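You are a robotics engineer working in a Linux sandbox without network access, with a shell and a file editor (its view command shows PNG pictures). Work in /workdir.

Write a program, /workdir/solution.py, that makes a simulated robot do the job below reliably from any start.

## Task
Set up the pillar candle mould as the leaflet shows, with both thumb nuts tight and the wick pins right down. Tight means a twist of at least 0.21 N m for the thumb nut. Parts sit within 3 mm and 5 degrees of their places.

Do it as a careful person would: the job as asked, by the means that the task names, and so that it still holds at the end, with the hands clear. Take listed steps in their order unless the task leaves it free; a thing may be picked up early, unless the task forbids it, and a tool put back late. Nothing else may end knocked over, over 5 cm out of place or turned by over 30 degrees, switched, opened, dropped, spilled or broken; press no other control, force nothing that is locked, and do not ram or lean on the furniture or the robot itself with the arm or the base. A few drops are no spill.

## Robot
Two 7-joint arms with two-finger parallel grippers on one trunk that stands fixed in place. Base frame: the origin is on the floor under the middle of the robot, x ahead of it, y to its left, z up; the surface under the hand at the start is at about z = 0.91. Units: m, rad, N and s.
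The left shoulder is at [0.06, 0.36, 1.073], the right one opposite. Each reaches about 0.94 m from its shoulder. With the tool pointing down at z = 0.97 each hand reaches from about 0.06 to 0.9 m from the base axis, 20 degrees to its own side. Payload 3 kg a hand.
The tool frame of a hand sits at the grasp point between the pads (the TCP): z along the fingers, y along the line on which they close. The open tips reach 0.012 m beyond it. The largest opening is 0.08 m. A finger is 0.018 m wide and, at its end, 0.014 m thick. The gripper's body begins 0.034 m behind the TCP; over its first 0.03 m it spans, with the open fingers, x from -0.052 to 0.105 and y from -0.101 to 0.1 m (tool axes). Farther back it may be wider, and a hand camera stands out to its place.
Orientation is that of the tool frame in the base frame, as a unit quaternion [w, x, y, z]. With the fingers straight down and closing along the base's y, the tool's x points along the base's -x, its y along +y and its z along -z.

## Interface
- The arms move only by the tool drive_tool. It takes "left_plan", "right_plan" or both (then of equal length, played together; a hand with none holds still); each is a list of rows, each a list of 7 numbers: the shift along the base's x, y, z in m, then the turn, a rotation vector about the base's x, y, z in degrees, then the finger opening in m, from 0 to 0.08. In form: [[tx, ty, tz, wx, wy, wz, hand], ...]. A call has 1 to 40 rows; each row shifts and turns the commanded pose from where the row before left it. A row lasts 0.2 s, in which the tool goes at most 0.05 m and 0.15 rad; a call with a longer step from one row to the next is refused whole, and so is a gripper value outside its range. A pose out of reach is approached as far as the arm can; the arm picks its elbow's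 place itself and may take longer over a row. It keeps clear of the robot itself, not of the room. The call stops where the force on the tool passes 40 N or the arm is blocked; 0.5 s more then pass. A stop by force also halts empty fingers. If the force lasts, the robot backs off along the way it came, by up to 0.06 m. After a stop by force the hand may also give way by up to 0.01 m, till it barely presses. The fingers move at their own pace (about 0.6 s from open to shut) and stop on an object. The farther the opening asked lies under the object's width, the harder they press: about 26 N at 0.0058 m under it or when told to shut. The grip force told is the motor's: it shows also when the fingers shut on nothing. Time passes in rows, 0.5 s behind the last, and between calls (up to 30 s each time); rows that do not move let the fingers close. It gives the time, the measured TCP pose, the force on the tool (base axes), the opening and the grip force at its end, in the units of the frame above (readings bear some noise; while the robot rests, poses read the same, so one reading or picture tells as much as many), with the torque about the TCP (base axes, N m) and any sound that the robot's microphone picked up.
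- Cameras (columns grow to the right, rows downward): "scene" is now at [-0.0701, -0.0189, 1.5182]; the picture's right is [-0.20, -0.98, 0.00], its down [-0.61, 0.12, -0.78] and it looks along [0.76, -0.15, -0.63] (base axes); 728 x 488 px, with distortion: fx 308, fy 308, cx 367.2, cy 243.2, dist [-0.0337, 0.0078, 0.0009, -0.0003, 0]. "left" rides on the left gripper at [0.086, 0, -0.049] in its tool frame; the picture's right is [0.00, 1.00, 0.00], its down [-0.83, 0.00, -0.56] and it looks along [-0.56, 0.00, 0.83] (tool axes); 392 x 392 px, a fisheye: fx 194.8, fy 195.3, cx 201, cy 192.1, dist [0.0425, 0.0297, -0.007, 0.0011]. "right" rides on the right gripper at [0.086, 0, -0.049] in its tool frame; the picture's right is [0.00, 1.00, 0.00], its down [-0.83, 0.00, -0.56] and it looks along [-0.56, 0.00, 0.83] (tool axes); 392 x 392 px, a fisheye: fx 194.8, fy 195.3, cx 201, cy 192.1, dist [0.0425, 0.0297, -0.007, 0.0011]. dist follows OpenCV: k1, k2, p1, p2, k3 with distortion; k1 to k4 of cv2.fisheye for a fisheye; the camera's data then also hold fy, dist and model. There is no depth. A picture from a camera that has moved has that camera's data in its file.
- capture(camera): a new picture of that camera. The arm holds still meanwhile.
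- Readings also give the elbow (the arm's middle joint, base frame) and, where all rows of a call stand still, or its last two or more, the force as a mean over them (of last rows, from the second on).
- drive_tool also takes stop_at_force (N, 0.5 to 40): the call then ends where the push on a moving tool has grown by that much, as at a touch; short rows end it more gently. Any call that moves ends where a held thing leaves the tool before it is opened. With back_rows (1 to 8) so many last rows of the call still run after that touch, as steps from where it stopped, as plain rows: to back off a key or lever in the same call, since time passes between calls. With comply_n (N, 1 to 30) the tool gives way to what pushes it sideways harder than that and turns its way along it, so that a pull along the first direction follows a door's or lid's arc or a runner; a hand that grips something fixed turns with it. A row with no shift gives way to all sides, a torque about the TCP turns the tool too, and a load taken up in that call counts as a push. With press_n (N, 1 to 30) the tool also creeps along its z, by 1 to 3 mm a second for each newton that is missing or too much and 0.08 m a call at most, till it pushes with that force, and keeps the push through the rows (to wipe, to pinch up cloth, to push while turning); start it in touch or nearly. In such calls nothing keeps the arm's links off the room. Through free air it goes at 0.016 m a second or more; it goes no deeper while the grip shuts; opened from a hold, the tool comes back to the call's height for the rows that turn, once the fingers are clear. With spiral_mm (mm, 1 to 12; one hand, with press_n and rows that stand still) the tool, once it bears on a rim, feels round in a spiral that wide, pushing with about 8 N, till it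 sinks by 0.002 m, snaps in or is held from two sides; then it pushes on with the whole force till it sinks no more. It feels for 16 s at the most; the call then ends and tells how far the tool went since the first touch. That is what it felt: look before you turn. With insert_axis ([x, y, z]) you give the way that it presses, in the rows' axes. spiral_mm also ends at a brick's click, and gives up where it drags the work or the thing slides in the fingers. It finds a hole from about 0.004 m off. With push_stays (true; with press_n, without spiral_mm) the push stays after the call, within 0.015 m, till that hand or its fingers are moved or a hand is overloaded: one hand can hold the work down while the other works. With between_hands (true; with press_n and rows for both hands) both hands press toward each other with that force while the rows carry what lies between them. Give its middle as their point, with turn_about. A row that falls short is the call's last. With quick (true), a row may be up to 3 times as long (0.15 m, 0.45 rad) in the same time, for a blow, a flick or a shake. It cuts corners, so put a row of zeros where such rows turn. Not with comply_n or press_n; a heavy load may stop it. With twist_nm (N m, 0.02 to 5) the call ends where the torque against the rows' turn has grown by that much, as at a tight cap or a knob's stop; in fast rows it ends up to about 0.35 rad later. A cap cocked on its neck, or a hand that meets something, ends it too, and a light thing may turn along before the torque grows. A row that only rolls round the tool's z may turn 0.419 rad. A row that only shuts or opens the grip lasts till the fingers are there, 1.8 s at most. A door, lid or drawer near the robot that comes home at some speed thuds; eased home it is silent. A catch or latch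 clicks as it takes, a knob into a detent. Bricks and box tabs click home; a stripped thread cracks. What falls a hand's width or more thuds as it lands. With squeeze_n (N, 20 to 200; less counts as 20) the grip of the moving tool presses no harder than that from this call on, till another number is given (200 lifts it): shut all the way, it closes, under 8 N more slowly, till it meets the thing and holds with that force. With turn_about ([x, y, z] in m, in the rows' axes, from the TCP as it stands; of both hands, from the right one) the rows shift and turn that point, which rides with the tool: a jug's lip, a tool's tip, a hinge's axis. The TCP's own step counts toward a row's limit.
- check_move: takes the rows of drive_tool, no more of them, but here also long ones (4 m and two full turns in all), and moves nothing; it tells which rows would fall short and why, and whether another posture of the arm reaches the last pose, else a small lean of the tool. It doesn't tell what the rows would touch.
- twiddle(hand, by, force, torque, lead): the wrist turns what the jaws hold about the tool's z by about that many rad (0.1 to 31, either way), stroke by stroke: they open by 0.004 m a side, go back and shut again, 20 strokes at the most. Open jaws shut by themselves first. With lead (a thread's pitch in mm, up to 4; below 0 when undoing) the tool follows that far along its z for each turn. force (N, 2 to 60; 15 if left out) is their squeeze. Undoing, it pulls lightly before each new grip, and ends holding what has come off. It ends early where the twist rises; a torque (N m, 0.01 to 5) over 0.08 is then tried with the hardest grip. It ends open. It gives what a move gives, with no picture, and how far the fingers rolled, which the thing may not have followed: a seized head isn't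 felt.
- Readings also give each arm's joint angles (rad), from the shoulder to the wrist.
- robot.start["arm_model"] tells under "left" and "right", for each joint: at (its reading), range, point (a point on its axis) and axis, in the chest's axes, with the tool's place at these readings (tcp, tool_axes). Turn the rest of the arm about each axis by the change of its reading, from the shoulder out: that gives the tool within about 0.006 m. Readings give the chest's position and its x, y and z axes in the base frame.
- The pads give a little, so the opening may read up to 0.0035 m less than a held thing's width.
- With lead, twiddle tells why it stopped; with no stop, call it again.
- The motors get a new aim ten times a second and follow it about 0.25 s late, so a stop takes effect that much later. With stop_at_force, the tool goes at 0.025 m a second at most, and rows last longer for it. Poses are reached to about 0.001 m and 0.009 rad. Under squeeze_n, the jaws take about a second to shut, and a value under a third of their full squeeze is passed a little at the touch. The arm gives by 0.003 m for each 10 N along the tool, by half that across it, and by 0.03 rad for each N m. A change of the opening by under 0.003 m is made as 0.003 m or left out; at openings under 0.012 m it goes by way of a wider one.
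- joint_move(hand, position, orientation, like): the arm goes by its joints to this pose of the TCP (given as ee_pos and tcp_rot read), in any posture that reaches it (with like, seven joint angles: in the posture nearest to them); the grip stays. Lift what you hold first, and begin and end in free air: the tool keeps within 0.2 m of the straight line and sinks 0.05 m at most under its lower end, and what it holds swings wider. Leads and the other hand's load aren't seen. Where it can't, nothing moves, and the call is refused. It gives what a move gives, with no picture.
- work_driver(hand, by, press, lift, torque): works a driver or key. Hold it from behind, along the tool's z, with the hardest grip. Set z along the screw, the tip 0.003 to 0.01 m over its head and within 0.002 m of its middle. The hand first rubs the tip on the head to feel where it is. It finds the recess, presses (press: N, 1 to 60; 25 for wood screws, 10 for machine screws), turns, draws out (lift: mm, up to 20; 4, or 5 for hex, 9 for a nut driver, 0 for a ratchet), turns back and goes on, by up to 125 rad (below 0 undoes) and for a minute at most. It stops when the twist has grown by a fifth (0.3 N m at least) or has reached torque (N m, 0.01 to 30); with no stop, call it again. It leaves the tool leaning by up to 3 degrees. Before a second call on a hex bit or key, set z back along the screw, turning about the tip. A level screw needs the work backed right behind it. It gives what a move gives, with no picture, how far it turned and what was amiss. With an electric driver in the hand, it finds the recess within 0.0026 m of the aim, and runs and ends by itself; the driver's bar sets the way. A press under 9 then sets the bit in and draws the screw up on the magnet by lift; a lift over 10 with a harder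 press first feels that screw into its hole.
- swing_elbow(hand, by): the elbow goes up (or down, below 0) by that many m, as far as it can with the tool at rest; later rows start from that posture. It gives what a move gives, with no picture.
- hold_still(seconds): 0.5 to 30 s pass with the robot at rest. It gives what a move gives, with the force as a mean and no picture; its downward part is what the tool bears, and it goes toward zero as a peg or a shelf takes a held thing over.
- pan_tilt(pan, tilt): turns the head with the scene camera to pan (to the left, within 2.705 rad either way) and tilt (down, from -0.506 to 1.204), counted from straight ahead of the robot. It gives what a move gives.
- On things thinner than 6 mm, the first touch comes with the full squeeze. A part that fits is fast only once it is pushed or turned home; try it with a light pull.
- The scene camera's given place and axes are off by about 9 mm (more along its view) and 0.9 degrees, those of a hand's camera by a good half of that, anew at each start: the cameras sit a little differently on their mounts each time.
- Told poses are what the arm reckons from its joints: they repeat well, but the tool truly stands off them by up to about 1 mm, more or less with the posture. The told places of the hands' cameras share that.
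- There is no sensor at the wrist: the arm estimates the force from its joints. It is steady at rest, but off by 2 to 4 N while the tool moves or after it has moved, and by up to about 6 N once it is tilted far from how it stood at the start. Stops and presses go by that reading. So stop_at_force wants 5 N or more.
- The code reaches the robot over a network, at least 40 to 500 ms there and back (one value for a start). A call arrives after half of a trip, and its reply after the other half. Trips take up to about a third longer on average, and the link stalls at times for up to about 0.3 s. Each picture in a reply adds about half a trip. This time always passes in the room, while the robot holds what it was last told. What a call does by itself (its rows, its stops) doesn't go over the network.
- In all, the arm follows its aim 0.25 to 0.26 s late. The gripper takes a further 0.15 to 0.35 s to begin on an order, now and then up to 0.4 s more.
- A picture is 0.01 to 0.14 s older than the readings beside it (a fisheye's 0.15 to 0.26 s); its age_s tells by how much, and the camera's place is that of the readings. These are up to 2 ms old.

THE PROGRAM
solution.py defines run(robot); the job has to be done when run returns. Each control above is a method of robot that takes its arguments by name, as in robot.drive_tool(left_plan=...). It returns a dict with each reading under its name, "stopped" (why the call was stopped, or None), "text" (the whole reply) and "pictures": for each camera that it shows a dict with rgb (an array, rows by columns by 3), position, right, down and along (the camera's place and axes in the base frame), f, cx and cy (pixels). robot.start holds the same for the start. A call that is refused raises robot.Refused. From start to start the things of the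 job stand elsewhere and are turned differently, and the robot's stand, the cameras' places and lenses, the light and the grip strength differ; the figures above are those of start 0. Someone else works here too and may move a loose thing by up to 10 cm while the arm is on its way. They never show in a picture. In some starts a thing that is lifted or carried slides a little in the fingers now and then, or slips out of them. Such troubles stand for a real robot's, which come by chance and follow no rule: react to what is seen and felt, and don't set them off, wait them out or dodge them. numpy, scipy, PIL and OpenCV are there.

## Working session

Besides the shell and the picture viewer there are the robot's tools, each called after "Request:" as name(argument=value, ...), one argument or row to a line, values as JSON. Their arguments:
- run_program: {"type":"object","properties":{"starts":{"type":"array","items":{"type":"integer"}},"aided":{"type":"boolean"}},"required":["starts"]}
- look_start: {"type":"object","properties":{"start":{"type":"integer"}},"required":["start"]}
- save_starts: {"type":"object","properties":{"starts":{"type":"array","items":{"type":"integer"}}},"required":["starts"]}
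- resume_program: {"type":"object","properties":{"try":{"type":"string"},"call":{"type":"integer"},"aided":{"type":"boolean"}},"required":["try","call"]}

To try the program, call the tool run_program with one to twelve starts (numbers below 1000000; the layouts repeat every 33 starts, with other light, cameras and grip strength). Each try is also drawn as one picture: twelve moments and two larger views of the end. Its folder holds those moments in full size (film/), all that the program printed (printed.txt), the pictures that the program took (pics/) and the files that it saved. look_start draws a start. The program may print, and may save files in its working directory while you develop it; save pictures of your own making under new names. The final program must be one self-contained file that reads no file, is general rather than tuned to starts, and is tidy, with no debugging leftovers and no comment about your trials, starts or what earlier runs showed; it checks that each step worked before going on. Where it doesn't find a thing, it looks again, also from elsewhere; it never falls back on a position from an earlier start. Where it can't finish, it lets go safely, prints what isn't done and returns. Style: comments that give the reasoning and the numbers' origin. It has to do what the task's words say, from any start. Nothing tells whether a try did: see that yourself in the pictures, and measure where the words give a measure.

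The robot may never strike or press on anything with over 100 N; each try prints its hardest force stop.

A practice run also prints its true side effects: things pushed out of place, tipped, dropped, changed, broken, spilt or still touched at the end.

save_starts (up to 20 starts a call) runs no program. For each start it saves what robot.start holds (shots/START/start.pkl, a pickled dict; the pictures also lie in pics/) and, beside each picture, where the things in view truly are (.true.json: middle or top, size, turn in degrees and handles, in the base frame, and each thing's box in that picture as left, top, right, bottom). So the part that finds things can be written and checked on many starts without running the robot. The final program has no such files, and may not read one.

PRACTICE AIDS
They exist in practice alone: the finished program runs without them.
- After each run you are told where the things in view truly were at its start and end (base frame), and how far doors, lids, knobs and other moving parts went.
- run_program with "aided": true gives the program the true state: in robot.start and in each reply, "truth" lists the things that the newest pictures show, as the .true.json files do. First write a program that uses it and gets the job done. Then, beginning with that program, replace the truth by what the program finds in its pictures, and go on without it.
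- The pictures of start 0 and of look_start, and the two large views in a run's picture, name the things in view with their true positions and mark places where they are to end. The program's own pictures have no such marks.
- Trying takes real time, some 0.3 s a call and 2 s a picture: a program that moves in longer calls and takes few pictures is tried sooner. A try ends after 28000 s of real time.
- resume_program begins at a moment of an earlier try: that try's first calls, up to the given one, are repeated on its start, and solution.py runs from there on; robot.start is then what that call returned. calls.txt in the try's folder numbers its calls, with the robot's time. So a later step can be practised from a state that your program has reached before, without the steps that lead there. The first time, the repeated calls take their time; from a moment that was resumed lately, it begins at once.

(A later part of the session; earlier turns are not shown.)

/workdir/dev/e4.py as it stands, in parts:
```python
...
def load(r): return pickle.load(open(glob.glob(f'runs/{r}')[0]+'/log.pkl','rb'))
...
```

Request:
run_program(
  starts=[211,213,217,222,223,224,225,226,227],
)

```text
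start 211: the program ran to its end; ended at 1070 s after 686 calls; force stops 0; side effects: none; picture: runs/033_start211/film.png
truly, at the start (base frame, m): mould plate middle [0.649, -0.147, 0.978], turned -92.0 degrees; red silicone cone middle [0.763, -0.065, 0.922], turned 171.0 degrees; narrow mould tube middle [0.746, -0.227, 0.95], turned -138.0 degrees; yellow silicone cone middle [0.742, 0.135, 0.922], turned -57.0 degrees; medium mould tube middle [0.513, 0.101, 0.95], turned -140.0 degrees; blue silicone cone middle [0.545, 0.013, 0.922], turned -1.0 degrees; wide mould tube middle [0.655, 0.133, 0.95], turned 95.0 degrees; clamp bar middle [0.536, -0.154, 0.916], turned -80.0 degrees; wick pin middle [0.736, -0.352, 0.977], turned 7.0 degrees; wick pin middle [0.742, -0.402, 0.977], turned 7.0 degrees; wick pin middle [0.747, -0.444, 0.977], turned 7.0 degrees; thumb nut middle [0.565, -0.311, 0.917], turned -153.0 degrees; thumb nut middle [0.542, -0.513, 0.917], turned 91.0 degrees; pin holder middle [0.741, -0.4, 0.932], turned -83.0 degrees
truly, at the end (base frame, m): mould plate middle [0.65, -0.148, 0.978], turned -92.0 degrees; red silicone cone middle [0.652, -0.084, 0.934], turned -3.0 degrees; narrow mould tube middle [0.651, -0.084, 0.976], turned 114.0 degrees; yellow silicone cone middle [0.65, -0.148, 0.934], turned -170.0 degrees; medium mould tube middle [0.65, -0.148, 0.976], turned -165.0 degrees; blue silicone cone middle [0.649, -0.212, 0.934], turned 45.0 degrees; wide mould tube middle [0.648, -0.212, 0.976], turned -2.0 degrees; clamp bar middle [0.651, -0.148, 1.022], turned -92.0 degrees; wick pin middle [0.651, -0.148, 0.987], turned 88.0 degrees; wick pin middle [0.652, -0.084, 0.987], turned 89.0 degrees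; wick pin middle [0.649, -0.211, 0.987], turned 137.0 degrees; thumb nut middle [0.653, -0.042, 1.035], turned -168.0 degrees; thumb nut middle [0.647, -0.254, 1.035], turned 106.0 degrees
truly, parts that move: sink unit cupboard door turns from 0 (shut) to 94 (open) degrees: 0 at the start, 0 to 0 on the way, 0 at the end
Trying again: the wide cone is not where it was.
The nuts hold 0.41 and 0.39 N m.
The mould is set up.

start 213: the program ran to its end; ended at 1286 s after 804 calls; force stops 0; side effects: none; picture: runs/033_start213/film.png
truly, at the start (base frame, m): mould plate middle [0.682, -0.167, 0.978], turned -90.0 degrees; red silicone cone middle [0.794, -0.215, 0.922], turned -73.0 degrees; narrow mould tube middle [0.726, 0.061, 0.95], turned 49.0 degrees; yellow silicone cone middle [0.817, -0.131, 0.922], turned -25.0 degrees; medium mould tube middle [0.886, 0.125, 0.95], turned -159.0 degrees; blue silicone cone middle [0.55, 0.116, 0.922], turned -113.0 degrees; wide mould tube middle [0.58, 0.005, 0.95], turned 80.0 degrees; clamp bar middle [0.552, -0.198, 0.916], turned -110.0 degrees; wick pin middle [0.691, -0.404, 0.977], turned -25.0 degrees; wick pin middle [0.67, -0.449, 0.977], turned -25.0 degrees; wick pin middle [0.652, -0.487, 0.977], turned -25.0 degrees; thumb nut middle [0.568, -0.377, 0.917], turned 2.0 degrees; thumb nut middle [0.536, -0.475, 0.917], turned 6.0 degrees; pin holder middle [0.671, -0.447, 0.932], turned -115.0 degrees
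truly, at the end (base frame, m): mould plate middle [0.684, -0.169, 0.978], turned -90.0 degrees; red silicone cone middle [0.685, -0.106, 0.934], turned 108.0 degrees; narrow mould tube middle [0.685, -0.106, 0.976], turned 175.0 degrees; yellow silicone cone middle [0.685, -0.169, 0.934], turned 7.0 degrees; medium mould tube middle [0.685, -0.17, 0.976], turned -61.0 degrees; blue silicone cone middle [0.684, -0.234, 0.934], turned -128.0 degrees; wide mould tube middle [0.685, -0.234, 0.976], turned 85.0 degrees; clamp bar middle [0.685, -0.17, 1.022], turned -90.0 degrees; wick pin middle [0.686, -0.106, 0.987], turned 92.0 degrees; wick pin middle [0.685, -0.17, 0.987], turned 90.0 degrees; wick pin middle [0.685, -0.233, 0.987], turned 90.0 degrees; thumb nut middle [0.685, -0.063, 1.035], turned 56.0 degrees; thumb nut middle [0.684, -0.275, 1.035], turned 12.0 degrees; pin holder middle [0.673, -0.444, 0.932], turned -115.0 degrees
truly, parts that move: sink unit cupboard door turns from 0 (shut) to 94 (open) degrees: 0 at the start, 0 to 0 on the way, 0 at the end
Trying again: the narrow cone slipped out of the fingers.
Trying again: the wide tube does not go in.
The nuts hold 0.37 and 0.25 N m.
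The mould is set up.

start 217: the program ran to its end; ended at 1147 s after 698 calls; force stops 0; side effects: none; picture: runs/033_start217/film.png
truly, at the start (base frame, m): mould plate middle [0.652, -0.177, 0.978], turned -95.0 degrees; red silicone cone middle [0.768, -0.206, 0.922], turned 6.0 degrees; narrow mould tube middle [0.7, 0.103, 0.95], turned 166.0 degrees; yellow silicone cone middle [0.792, 0.048, 0.922], turned -174.0 degrees; medium mould tube middle [0.61, 0.147, 0.95], turned -144.0 degrees; blue silicone cone middle [0.512, 0.037, 0.922], turned -96.0 degrees; wide mould tube middle [0.82, 0.147, 0.95], turned 120.0 degrees; clamp bar middle [0.556, -0.184, 0.916], turned -84.0 degrees; wick pin middle [0.752, -0.365, 0.977], turned -40.0 degrees; wick pin middle [0.72, -0.403, 0.977], turned -40.0 degrees; wick pin middle [0.693, -0.436, 0.977], turned -40.0 degrees; thumb nut middle [0.59, -0.379, 0.917], turned -25.0 degrees; thumb nut middle [0.562, -0.487, 0.917], turned 139.0 degrees; pin holder middle [0.721, -0.402, 0.932], turned -130.0 degrees
truly, at the end (base frame, m): mould plate middle [0.65, -0.178, 0.978], turned -95.0 degrees; red silicone cone middle [0.655, -0.113, 0.934], turned 105.0 degrees; narrow mould tube middle [0.655, -0.113, 0.976], turned -78.0 degrees; yellow silicone cone middle [0.65, -0.178, 0.934], turned 36.0 degrees; medium mould tube middle [0.65, -0.178, 0.976], turned 156.0 degrees; blue silicone cone middle [0.644, -0.241, 0.934], turned -130.0 degrees; wide mould tube middle [0.644, -0.242, 0.976], turned -171.0 degrees; clamp bar middle [0.65, -0.178, 1.022], turned -95.0 degrees; wick pin middle [0.65, -0.178, 0.987], turned 85.0 degrees; wick pin middle [0.655, -0.114, 0.987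], turned 103.0 degrees; wick pin middle [0.645, -0.242, 0.987], turned 86.0 degrees; thumb nut middle [0.659, -0.072, 1.036], turned 53.0 degrees; thumb nut middle [0.641, -0.283, 1.035], turned 109.0 degrees
truly, parts that move: sink unit cupboard door turns from 0 (shut) to 94 (open) degrees: 0 at the start, 0 to 0 on the way, 0 at the end
Trying again: the narrow cone slipped out of the fingers.
The nuts hold 0.36 and 0.37 N m.
The mould is set up.

start 222: the program ran to its end; ended at 930 s after 612 calls; force stops 0; side effects: none; picture: runs/033_start222/film.png
truly, at the start (base frame, m): mould plate middle [0.774, -0.479, 0.978], turned -92.0 degrees; red silicone cone middle [0.702, -0.064, 0.922], turned 160.0 degrees; narrow mould tube middle [0.59, 0.111, 0.95], turned 16.0 degrees; yellow silicone cone middle [0.756, -0.162, 0.922], turned -135.0 degrees; medium mould tube middle [0.821, 0.104, 0.95], turned -82.0 degrees; blue silicone cone middle [0.614, 0.018, 0.922], turned 118.0 degrees; wide mould tube middle [0.678, 0.123, 0.95], turned -94.0 degrees; clamp bar middle [0.532, -0.237, 0.916], turned -93.0 degrees; wick pin middle [0.656, -0.302, 0.977], turned -28.0 degrees; wick pin middle [0.633, -0.346, 0.977], turned -28.0 degrees; wick pin middle [0.614, -0.384, 0.977], turned -28.0 degrees; thumb nut middle [0.58, -0.475, 0.917], turned -77.0 degrees; thumb nut middle [0.684, -0.574, 0.917], turned 180.0 degrees; pin holder middle [0.634, -0.345, 0.932], turned -118.0 degrees
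truly, at the end (base frame, m): mould plate middle [0.772, -0.479, 0.978], turned -93.0 degrees; red silicone cone middle [0.775, -0.415, 0.934], turned 31.0 degrees; narrow mould tube middle [0.775, -0.415, 0.976], turned -99.0 degrees; yellow silicone cone middle [0.772, -0.479, 0.934], turned -157.0 degrees; medium mould tube middle [0.772, -0.479, 0.976], turned 0.0 degrees; blue silicone cone middle [0.769, -0.543, 0.934], turned 92.0 degrees; wide mould tube middle [0.769, -0.543, 0.976], turned 141.0 degrees; clamp bar middle [0.773, -0.48, 1.022], turned -93.0 degrees; wick pin middle [0.776, -0.416, 0.987], turned 112.0 degrees; wick pin middle [0.772, -0.48, 0.987], turned 87.0 degrees; wick pin middle [0.769, -0.543, 0.987], turned 87.0 degrees; thumb nut middle [0.778, -0.373, 1.035], turned -102.0 degrees; thumb nut middle [0.766, -0.585, 1.035], turned 170.0 degrees; pin holder middle [0.635, -0.342, 0.932], turned -118.0 degrees
truly, parts that move: sink unit cupboard door turns from 0 (shut) to 94 (open) degrees: 0 at the start, 0 to 0 on the way, 0 at the end
The nuts hold 0.44 and 0.35 N m.
The mould is set up.

start 223: the program ran to its end; ended at 1128 s after 714 calls; force stops 0; side effects: none; picture: runs/033_start223/film.png
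truly, at the start (base frame, m): mould plate middle [0.731, -0.187, 0.978], turned -31.0 degrees; red silicone cone middle [0.768, 0.05, 0.922], turned -24.0 degrees; narrow mould tube middle [0.588, 0.13, 0.95], turned -9.0 degrees; yellow silicone cone middle [0.814, -0.033, 0.922], turned -133.0 degrees; medium mould tube middle [0.829, 0.149, 0.95], turned -8.0 degrees; blue silicone cone middle [0.584, 0.036, 0.922], turned 136.0 degrees; wide mould tube middle [0.674, 0.132, 0.95], turned 68.0 degrees; clamp bar middle [0.564, -0.25, 0.916], turned -94.0 degrees; wick pin middle [0.72, -0.419, 0.977], turned 22.0 degrees; wick pin middle [0.739, -0.465, 0.977], turned 22.0 degrees; wick pin middle [0.756, -0.504, 0.977], turned 22.0 degrees; thumb nut middle [0.644, -0.334, 0.917], turned 31.0 degrees; thumb nut middle [0.649, -0.538, 0.917], turned -30.0 degrees; pin holder middle [0.739, -0.463, 0.932], turned -68.0 degrees
truly, at the end (base frame, m): mould plate middle [0.729, -0.193, 0.978], turned -32.0 degrees; red silicone cone middle [0.674, -0.159, 0.934], turned 151.0 degrees; narrow mould tube middle [0.674, -0.159, 0.976], turned -127.0 degrees; yellow silicone cone middle [0.729, -0.193, 0.934], turned 138.0 degrees; medium mould tube middle [0.729, -0.194, 0.976], turned 132.0 degrees; blue silicone cone middle [0.782, -0.227, 0.934], turned 161.0 degrees; wide mould tube middle [0.783, -0.227, 0.976], turned -9.0 degrees; clamp bar middle [0.729, -0.193, 1.022], turned -33.0 degrees; wick pin middle [0.675, -0.159, 0.987], turned 148.0 degrees; wick pin middle [0.73, -0.194, 0.987], turned 147.0 degrees; wick pin middle [0.783, -0.228, 0.987], turned 147.0 degrees; thumb nut middle [0.639, -0.136, 1.035], turned 20.0 degrees; thumb nut middle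 [0.818, -0.25, 1.035], turned -18.0 degrees
truly, parts that move: sink unit cupboard door turns from 0 (shut) to 94 (open) degrees: 0 at the start, 0 to 0 on the way, 0 at the end
The nuts hold 0.48 and 0.47 N m.
The mould is set up.

start 224: the program ran to its end; ended at 1233 s after 707 calls; force stops 0; side effects: none; picture: runs/033_start224/film.png
truly, at the start (base frame, m): mould plate middle [0.725, -0.241, 0.978], turned -91.0 degrees; red silicone cone middle [0.822, -0.221, 0.922], turned -17.0 degrees; narrow mould tube middle [0.928, 0.038, 0.95], turned -67.0 degrees; yellow silicone cone middle [0.63, 0.004, 0.922], turned 8.0 degrees; medium mould tube middle [0.629, 0.111, 0.95], turned -151.0 degrees; blue silicone cone middle [0.726, -0.046, 0.922], turned -149.0 degrees; wide mould tube middle [0.761, 0.085, 0.95], turned -51.0 degrees; clamp bar middle [0.574, -0.226, 0.916], turned -81.0 degrees; wick pin middle [0.77, -0.453, 0.977], turned -22.0 degrees; wick pin middle [0.752, -0.499, 0.977], turned -22.0 degrees; wick pin middle [0.736, -0.539, 0.977], turned -22.0 degrees; thumb nut middle [0.611, -0.433, 0.917], turned 52.0 degrees; thumb nut middle [0.666, -0.496, 0.917], turned 42.0 degrees; pin holder middle [0.753, -0.498, 0.932], turned -112.0 degrees
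truly, at the end (base frame, m): mould plate middle [0.727, -0.241, 0.978], turned -91.0 degrees; red silicone cone middle [0.727, -0.177, 0.934], turned 144.0 degrees; narrow mould tube middle [0.727, -0.177, 0.976], turned -80.0 degrees; yellow silicone cone middle [0.727, -0.241, 0.934], turned -15.0 degrees; medium mould tube middle [0.728, -0.241, 0.976], turned 175.0 degrees; blue silicone cone middle [0.726, -0.305, 0.934], turned -157.0 degrees; wide mould tube middle [0.726, -0.305, 0.976], turned -46.0 degrees; clamp bar middle [0.727, -0.241, 1.022], turned -91.0 degrees; wick pin middle [0.728, -0.178, 0.987], turned -91.0 degrees; wick pin middle [0.727, -0.242, 0.987], turned -91.0 degrees; wick pin middle [0.726, -0.306, 0.987], turned 89.0 degrees; thumb nut middle [0.729, -0.135, 1.035], turned 78.0 degrees; thumb nut middle [0.725, -0.347, 1.035], turned 27.0 degrees
truly, parts that move: sink unit cupboard door turns from 0 (shut) to 94 (open) degrees: 0 at the start, 0 to 0 on the way, 0 at the end
The nuts hold 0.43 and 0.41 N m.
The mould is set up.

start 225: the program ran to its end; ended at 1154 s after 685 calls; force stops 0; side effects: none; picture: runs/033_start225/film.png
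truly, at the start (base frame, m): mould plate middle [0.678, -0.175, 0.978], turned -90.0 degrees; red silicone cone middle [0.65, 0.08, 0.922], turned -98.0 degrees; narrow mould tube middle [0.834, 0.061, 0.95], turned -125.0 degrees; yellow silicone cone middle [0.806, -0.259, 0.922], turned -101.0 degrees; medium mould tube middle [0.549, 0.092, 0.95], turned -110.0 degrees; blue silicone cone middle [0.56, 0.007, 0.922], turned 4.0 degrees; wide mould tube middle [0.76, 0.166, 0.95], turned -104.0 degrees; clamp bar middle [0.559, -0.2, 0.916], turned 64.0 degrees; wick pin middle [0.667, -0.396, 0.977], turned 31.0 degrees; wick pin middle [0.692, -0.438, 0.977], turned 31.0 degrees; wick pin middle [0.714, -0.475, 0.977], turned 31.0 degrees; thumb nut middle [0.579, -0.406, 0.917], turned -17.0 degrees; thumb nut middle [0.596, -0.493, 0.917], turned 22.0 degrees; pin holder middle [0.691, -0.437, 0.932], turned -59.0 degrees
truly, at the end (base frame, m): mould plate middle [0.678, -0.176, 0.978], turned -91.0 degrees; red silicone cone middle [0.68, -0.112, 0.934], turned 58.0 degrees; narrow mould tube middle [0.68, -0.112, 0.976], turned -13.0 degrees; yellow silicone cone middle [0.678, -0.175, 0.934], turned -75.0 degrees; medium mould tube middle [0.678, -0.175, 0.976], turned -136.0 degrees; blue silicone cone middle [0.677, -0.239, 0.934], turned 94.0 degrees; wide mould tube middle [0.677, -0.24, 0.976], turned 85.0 degrees; clamp bar middle [0.679, -0.176, 1.022], turned 89.0 degrees; wick pin middle [0.68, -0.112, 0.987], turned 89.0 degrees; wick pin middle [0.678, -0.176, 0.987], turned 89.0 degrees; wick pin middle [0.678, -0.24, 0.987], turned 89.0 degrees; thumb nut middle [0.68, -0.07, 1.035], turned 73.0 degrees; thumb nut middle [0.676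, -0.281, 1.035], turned 24.0 degrees
truly, parts that move: sink unit cupboard door turns from 0 (shut) to 94 (open) degrees: 0 at the start, 0 to 0 on the way, 0 at the end
Trying again: the medium cone is not where it was.
The nuts hold 0.45 and 0.40 N m.
The mould is set up.

start 226: the program ran to its end; ended at 1148 s after 714 calls; force stops 0; side effects: none; picture: runs/033_start226/film.png
truly, at the start (base frame, m): mould plate middle [0.688, -0.187, 0.978], turned -91.0 degrees; red silicone cone middle [0.84, 0.161, 0.922], turned 42.0 degrees; narrow mould tube middle [0.857, 0.079, 0.95], turned 106.0 degrees; yellow silicone cone middle [0.794, -0.055, 0.922], turned 169.0 degrees; medium mould tube middle [0.544, 0.115, 0.95], turned -114.0 degrees; blue silicone cone middle [0.551, 0.012, 0.922], turned -72.0 degrees; wide mould tube middle [0.671, 0.062, 0.95], turned 130.0 degrees; clamp bar middle [0.554, -0.177, 0.916], turned -102.0 degrees; wick pin middle [0.693, -0.418, 0.977], turned -17.0 degrees; wick pin middle [0.679, -0.465, 0.977], turned -17.0 degrees; wick pin middle [0.666, -0.506, 0.977], turned -17.0 degrees; thumb nut middle [0.551, -0.36, 0.917], turned -18.0 degrees; thumb nut middle [0.581, -0.483, 0.917], turned -77.0 degrees; pin holder middle [0.679, -0.464, 0.932], turned -107.0 degrees
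truly, at the end (base frame, m): mould plate middle [0.689, -0.187, 0.978], turned -90.0 degrees; red silicone cone middle [0.689, -0.123, 0.934], turned 91.0 degrees; narrow mould tube middle [0.689, -0.122, 0.976], turned 31.0 degrees; yellow silicone cone middle [0.689, -0.187, 0.934], turned 22.0 degrees; medium mould tube middle [0.689, -0.187, 0.976], turned -143.0 degrees; blue silicone cone middle [0.689, -0.251, 0.934], turned -86.0 degrees; wide mould tube middle [0.689, -0.251, 0.976], turned 82.0 degrees; clamp bar middle [0.689, -0.187, 1.022], turned -90.0 degrees; wick pin middle [0.69, -0.124, 0.987], turned 90.0 degrees; wick pin middle [0.69, -0.187, 0.987], turned 90.0 degrees; wick pin middle [0.689, -0.252, 0.987], turned 90.0 degrees; thumb nut middle [0.688, -0.293, 1.035], turned -84.0 degrees; thumb nut middle [0.689, -0.081, 1.036], turned -1.0 degrees; pin holder middle [0.68, -0.461, 0.932], turned -107.0 degrees
truly, parts that move: sink unit cupboard door turns from 0 (shut) to 94 (open) degrees: 0 at the start, 0 to 0 on the way, 0 at the end
Trying again: the narrow tube does not go in.
Trying again: the narrow tube is not where it was.
The nuts hold 0.40 and 0.43 N m.
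The mould is set up.

start 227: the program ran to its end; ended at 1013 s after 640 calls; force stops 0; side effects: none; picture: runs/033_start227/film.png
truly, at the start (base frame, m): mould plate middle [0.666, -0.201, 0.978], turned -88.0 degrees; red silicone cone middle [0.767, -0.068, 0.922], turned -115.0 degrees; narrow mould tube middle [0.796, 0.134, 0.95], turned 33.0 degrees; yellow silicone cone middle [0.742, 0.018, 0.922], turned 14.0 degrees; medium mould tube middle [0.56, 0.123, 0.95], turned -57.0 degrees; blue silicone cone middle [0.654, -0.001, 0.922], turned -58.0 degrees; wide mould tube middle [0.651, 0.113, 0.95], turned -135.0 degrees; clamp bar middle [0.544, -0.062, 0.916], turned -70.0 degrees; wick pin middle [0.712, -0.384, 0.977], turned -27.0 degrees; wick pin middle [0.689, -0.428, 0.977], turned -27.0 degrees; wick pin middle [0.67, -0.466, 0.977], turned -27.0 degrees; thumb nut middle [0.52, -0.225, 0.917], turned 174.0 degrees; thumb nut middle [0.585, -0.518, 0.917], turned -13.0 degrees; pin holder middle [0.69, -0.427, 0.932], turned -117.0 degrees
truly, at the end (base frame, m): mould plate middle [0.662, -0.202, 0.978], turned -88.0 degrees; red silicone cone middle [0.659, -0.138, 0.934], turned 47.0 degrees; narrow mould tube middle [0.659, -0.138, 0.976], turned 139.0 degrees; yellow silicone cone middle [0.663, -0.202, 0.934], turned -104.0 degrees; medium mould tube middle [0.663, -0.202, 0.976], turned -109.0 degrees; blue silicone cone middle [0.665, -0.266, 0.934], turned -73.0 degrees; wide mould tube middle [0.665, -0.266, 0.976], turned 148.0 degrees; clamp bar middle [0.662, -0.203, 1.022], turned -88.0 degrees; wick pin middle [0.659, -0.139, 0.987], turned 121.0 degrees; wick pin middle [0.662,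 -0.203, 0.987], turned 92.0 degrees; wick pin middle [0.664, -0.267, 0.987], turned 106.0 degrees; thumb nut middle [0.658, -0.096, 1.035], turned -179.0 degrees; thumb nut middle [0.666, -0.308, 1.035], turned -11.0 degrees
truly, parts that move: sink unit cupboard door turns from 0 (shut) to 94 (open) degrees: 0 at the start, 0 to 0 on the way, 0 at the end
Trying again: the bar is not where it was.
The nuts hold 0.43 and 0.32 N m.
The mould is set up.
```

```bash
cd /workdir && grep -n -E "MISHAP|insert|rubs|held .*tube|hold|grip .*tube|set down|PLACED" runs/033_start213/notes.txt | sed -n 1,200p | grep -n -B2 -A3 -E "wide tube" | cut -c1-150 | head -60; echo; grep -E "wind|nut [01] " runs/033_start213/notes.txt | tail -22 | cut -c1-260
```

```text
33-101: 455.4 #253 insert medium tube [0.,0.] short 0.1005 [0.4756,-0.1996]
34-103: 459.3 #256 PLACED medium tube 0.647 0.5308 130
35:106: 475.3 #267 grip wide tube right 0.01 [80.1172,10.,0.] 0.0556
36-107: 475.3 #268 hold [-12.2727,0.5156,69.1169] 0.981 105
37:108: 482.9 #272 held wide tube [12.1603,-3.3628,0.] 0.2179 78 0.0549
38:112: 486.7 #274 MISHAP the wide tube does not go in
39:115: 495.5 #278 set down wide tube [0.5802,0.0056,0.91] 0 0.0197
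40:120: 535.5 #300 grip wide tube right 0.01 [80.0704,10.,0.] 0.0556
41-121: 535.5 #301 hold [-12.4897,0.1861,69.0797] 0.9905 105
42:122: 543.0 #305 held wide tube [2.1322,-0.8,-0.] 0.2885 104 0.0556
43:125: 554.8 #313 insert wide tube [0.,0.] short 0.102 [0.2431,0.0317]
44:127: 558.1 #316 PLACED wide tube 0.4399 0.416 125
45-131: 574.0 #328 hold [-2.7378,0.3616,15.2582] 0.8471 85
46-136: 594.0 #341 rubs 12
47-138: 598.4 #343 rubs 12

 862.1 #510 nut 1 4.031 0.9 70 296
 876.9 #519 nut 1 2.976 0.7536 69 296
 893.5 #528 nut 1 1.863 0.8 65 296
 905.2 #537 nut 1 1.365 0.8551 69 296
 910.1 #542 nut 1 1.423 0.8358 67 296
 933.3 #560 wind 1 20 None 0/10 3/10 -4/10 -3/10 -7/10 -4/10 -5/10 8/10 -5/10 -1/10 -1/10 4/7 6/7 -8/7 -8/7
 939.5 #564 nut 1 0.6573 0.8209 67 296
 961.8 #582 wind 1 20 None 0/14 -10/14 -4/14 -9/14 -13/14 -8/14 -12/14 -6/14 -20/14 -16/14 -12/14 -24/14 -8/14 -6/14 -6/7
 968.2 #586 nut 1 0.1131 0.7808 73 296
 977.1 #593 wind 1 20 60 0/14 -5/14 6/7 16/14
 985.4 #598 nut 0 1.426 0.8919 74 296
1005.9 #616 wind 0 20 None 0/14 -3/14 -6/14 -11/14 -1/14 2/14 -12/14 -5/14 -1/14 -7/14 -5/14 1/14 -8/14 5/14 7/14
1012.0 #620 nut 0 0.3882 0.9296 71 296
1035.0 #638 wind 0 20 None 0/7 -5/7 -5/7 -6/7 -1/7 1/7 -3/7 -6/7 -12/7 -6/7 -1/7 2/7 -8/7 -8/7 6/7
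1041.4 #642 nut 0 -0.05733 0.9143 70 296
1049.0 #648 wind 0 20 40 0/14 21/7 -12/14
1053.3 #652 nut 0 -0.1636 0.7183 71 296
1075.2 #671 wind 0 45 28 0/14 10/14 1/14 4/10 2/7 16/7 25/10 12/14 4/14 -2/14 2/14 -2/10 -10/7 23/7 9/10 20/14
1082.3 #676 nut 1 -0.001797 0.75 68 296
1103.4 #694 wind 1 45 24 0/14 5/14 10/14 -6/10 7/7 31/10 7/14 20/14 -1/14 -8/14 -8/10 -13/7 32/7 19/10 9/14
1111.4 #699 nut 0 -0.1409 0.7639 72 296
1133.0 #718 wind 0 45 28 0/14 21/14 7/14 10/10 2/10 34/7 39/10 35/14 19/14 15/14 15/14 5/10 9/7 40/7 35/10 15/14
```

```bash
cd /workdir && awk '/grip narrow tube/{f=1} f{print} /PLACED narrow tube/{exit}' runs/033_start226/notes.txt | cut -c1-150 | head -120
```

```text
 266.1 #144 grip narrow tube left 0.01 [-188.5178,20.,0.] 0.0416
 266.1 #145 hold [-23.8017,1.1927,67.6405] 0.8037 107
 280.6 #151 stop stopped in row 4 (left hand): the force on the tool changed  
 280.6 #151 set down narrow tube [0.576,0.016,0.91] 0 9.97e-05
 284.1 #154 sight narrow tube [-0.5467,-0.3689] 0.8305 118
 294.6 #158 sight narrow tube [-0.3483,-0.9956] 0.9262 122
 298.2 #161 sight narrow tube [-0.214,-0.1429] 0.8562 146
 304.9 #166 grip narrow tube right 0.01 [81.0823,10.,0.] 0.0416
 304.9 #167 hold [-12.4818,0.1561,69.4876] 0.7755 98
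 314.3 #171 held narrow tube [3.0068,0.0863,-0.] 0.6238 101 0.04
 314.3 #171 stack [-0.6213,-0.3877] -0.1773 0.7949 82
 316.6 #172 stop stopped in row 8 (right hand): the force on the tool changed 
 317.9 #173 stop stopped in row 3 (right hand): the force on the tool changed 
 317.9 #173 MISHAP the narrow tube does not go in
 327.5 #176 stop stopped in row 5 (right hand): the force on the tool changed 
 328.6 #177 stop stopped in row 3 (right hand): the force on the tool changed 
 328.6 #177 set down narrow tube [0.5745,0.0149,0.91] 0 0.0193
 332.1 #180 sight narrow tube [-0.3568,-1.3821] 0.9906 106
 350.6 #189 find stack 0.9167 [-0.4104,-0.1806,0.] 0.4439
 356.6 #191 sight narrow tube [0.,0.] 0 121
 356.6 #191 MISHAP the narrow tube is not where it was
 375.5 #200 find stack 0.9126 [0.1379,-0.1405,0.] -0.002127
 375.5 #200 identify narrow tube 0.87/292t0* 0.17/265t90 0.09/129t90 0.08/112t90
 402.8 #211 identify narrow tube 0.79/452t0* 0.78/452t0 0.24/94t0 0.18/99t90
 402.8 #211 closer narrow tube 0.7898 452 [0.6306,0.0033,0.95] 0
 410.3 #214 sight narrow tube [0.5671,1.1067] 0.7686 121
 413.9 #217 sight narrow tube [-0.2926,0.0542] 0.6735 147
 416.2 #218 grip narrow tube right 0.01 [77.4841,10.,0.] 0.0416
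 416.2 #219 hold [-12.1597,-0.2838,69.4413] 0.78 100
 426.1 #223 held narrow tube [1.1306,0.2895,-0.] 0.7872 94 0.0416
 426.1 #223 stack [0.2812,2.5859] -0.6711 0.9516 76
 428.5 #225 stack [0.0934,-1.3353] 0.2398 0.9242 74
 437.4 #231 insert narrow tube [0.,0.] short 0.001772 [-0.156,-0.4436]
 440.9 #234 stack [0.3242,-0.165] -0.1775 0.8739 254
 440.9 #234 PLACED narrow tube -0.09665 0.8068 88
```

```bash
cd /workdir && grep -E "wind . 45" runs/033_start213/notes.txt | cut -c1-260; python3 - <<'E'
import pickle
L=pickle.load(open('runs/033_start213/log.pkl','rb'))
print(max(o.get('right_grasp_force',0) for n,k,o in L))
E
cat dev/tw.py | head -40
```

```text
1075.2 #671 wind 0 45 28 0/14 10/14 1/14 4/10 2/7 16/7 25/10 12/14 4/14 -2/14 2/14 -2/10 -10/7 23/7 9/10 20/14
1103.4 #694 wind 1 45 24 0/14 5/14 10/14 -6/10 7/7 31/10 7/14 20/14 -1/14 -8/14 -8/10 -13/7 32/7 19/10 9/14
1133.0 #718 wind 0 45 28 0/14 21/14 7/14 10/10 2/10 34/7 39/10 35/14 19/14 15/14 15/14 5/10 9/7 40/7 35/10 15/14
22.0
import pickle,glob,sys,numpy as np
from scipy.spatial.transform import Rotation as R
for r in sorted(sum((glob.glob(p) for p in sys.argv[1:]),[])):
    L=pickle.load(open(r+'/log.pkl','rb')); seqs=[];cur=None
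    for n,k,o in L:
        if n!='drive_tool' or 'right_plan' not in k: continue
        rows=np.array(k['right_plan'])
        if k.get('squeeze_n')==45: cur=[]; seqs.append(cur)
        elif cur is not None and rows[-1,6]==0 and abs(rows[:,5].sum()+4)<0.5: cur.append((o['right_wrist_torque'][2],o['right_width'],o['right_grasp_force']))
        else: cur=None
    pk=[];lo=[];F=[]
    for s in seqs:
        s=np.array(s)
        if len(s)<4: continue
        for i in range(1,len(s)-1):
            if s[i,1]>s[i-1,1]+0.0002 and s[i-1,1]<s[:,1].min()+0.0002: pk.append(s[i-1:i+2,0])
        F.append(s[:,2].mean())
    if pk: print(r[-3:],f'F {np.mean(F):.1f} n {len(pk)}',np.mean(pk,0).round(2),f'{np.mean(pk)/np.mean(F)*1000:.1f}')
```

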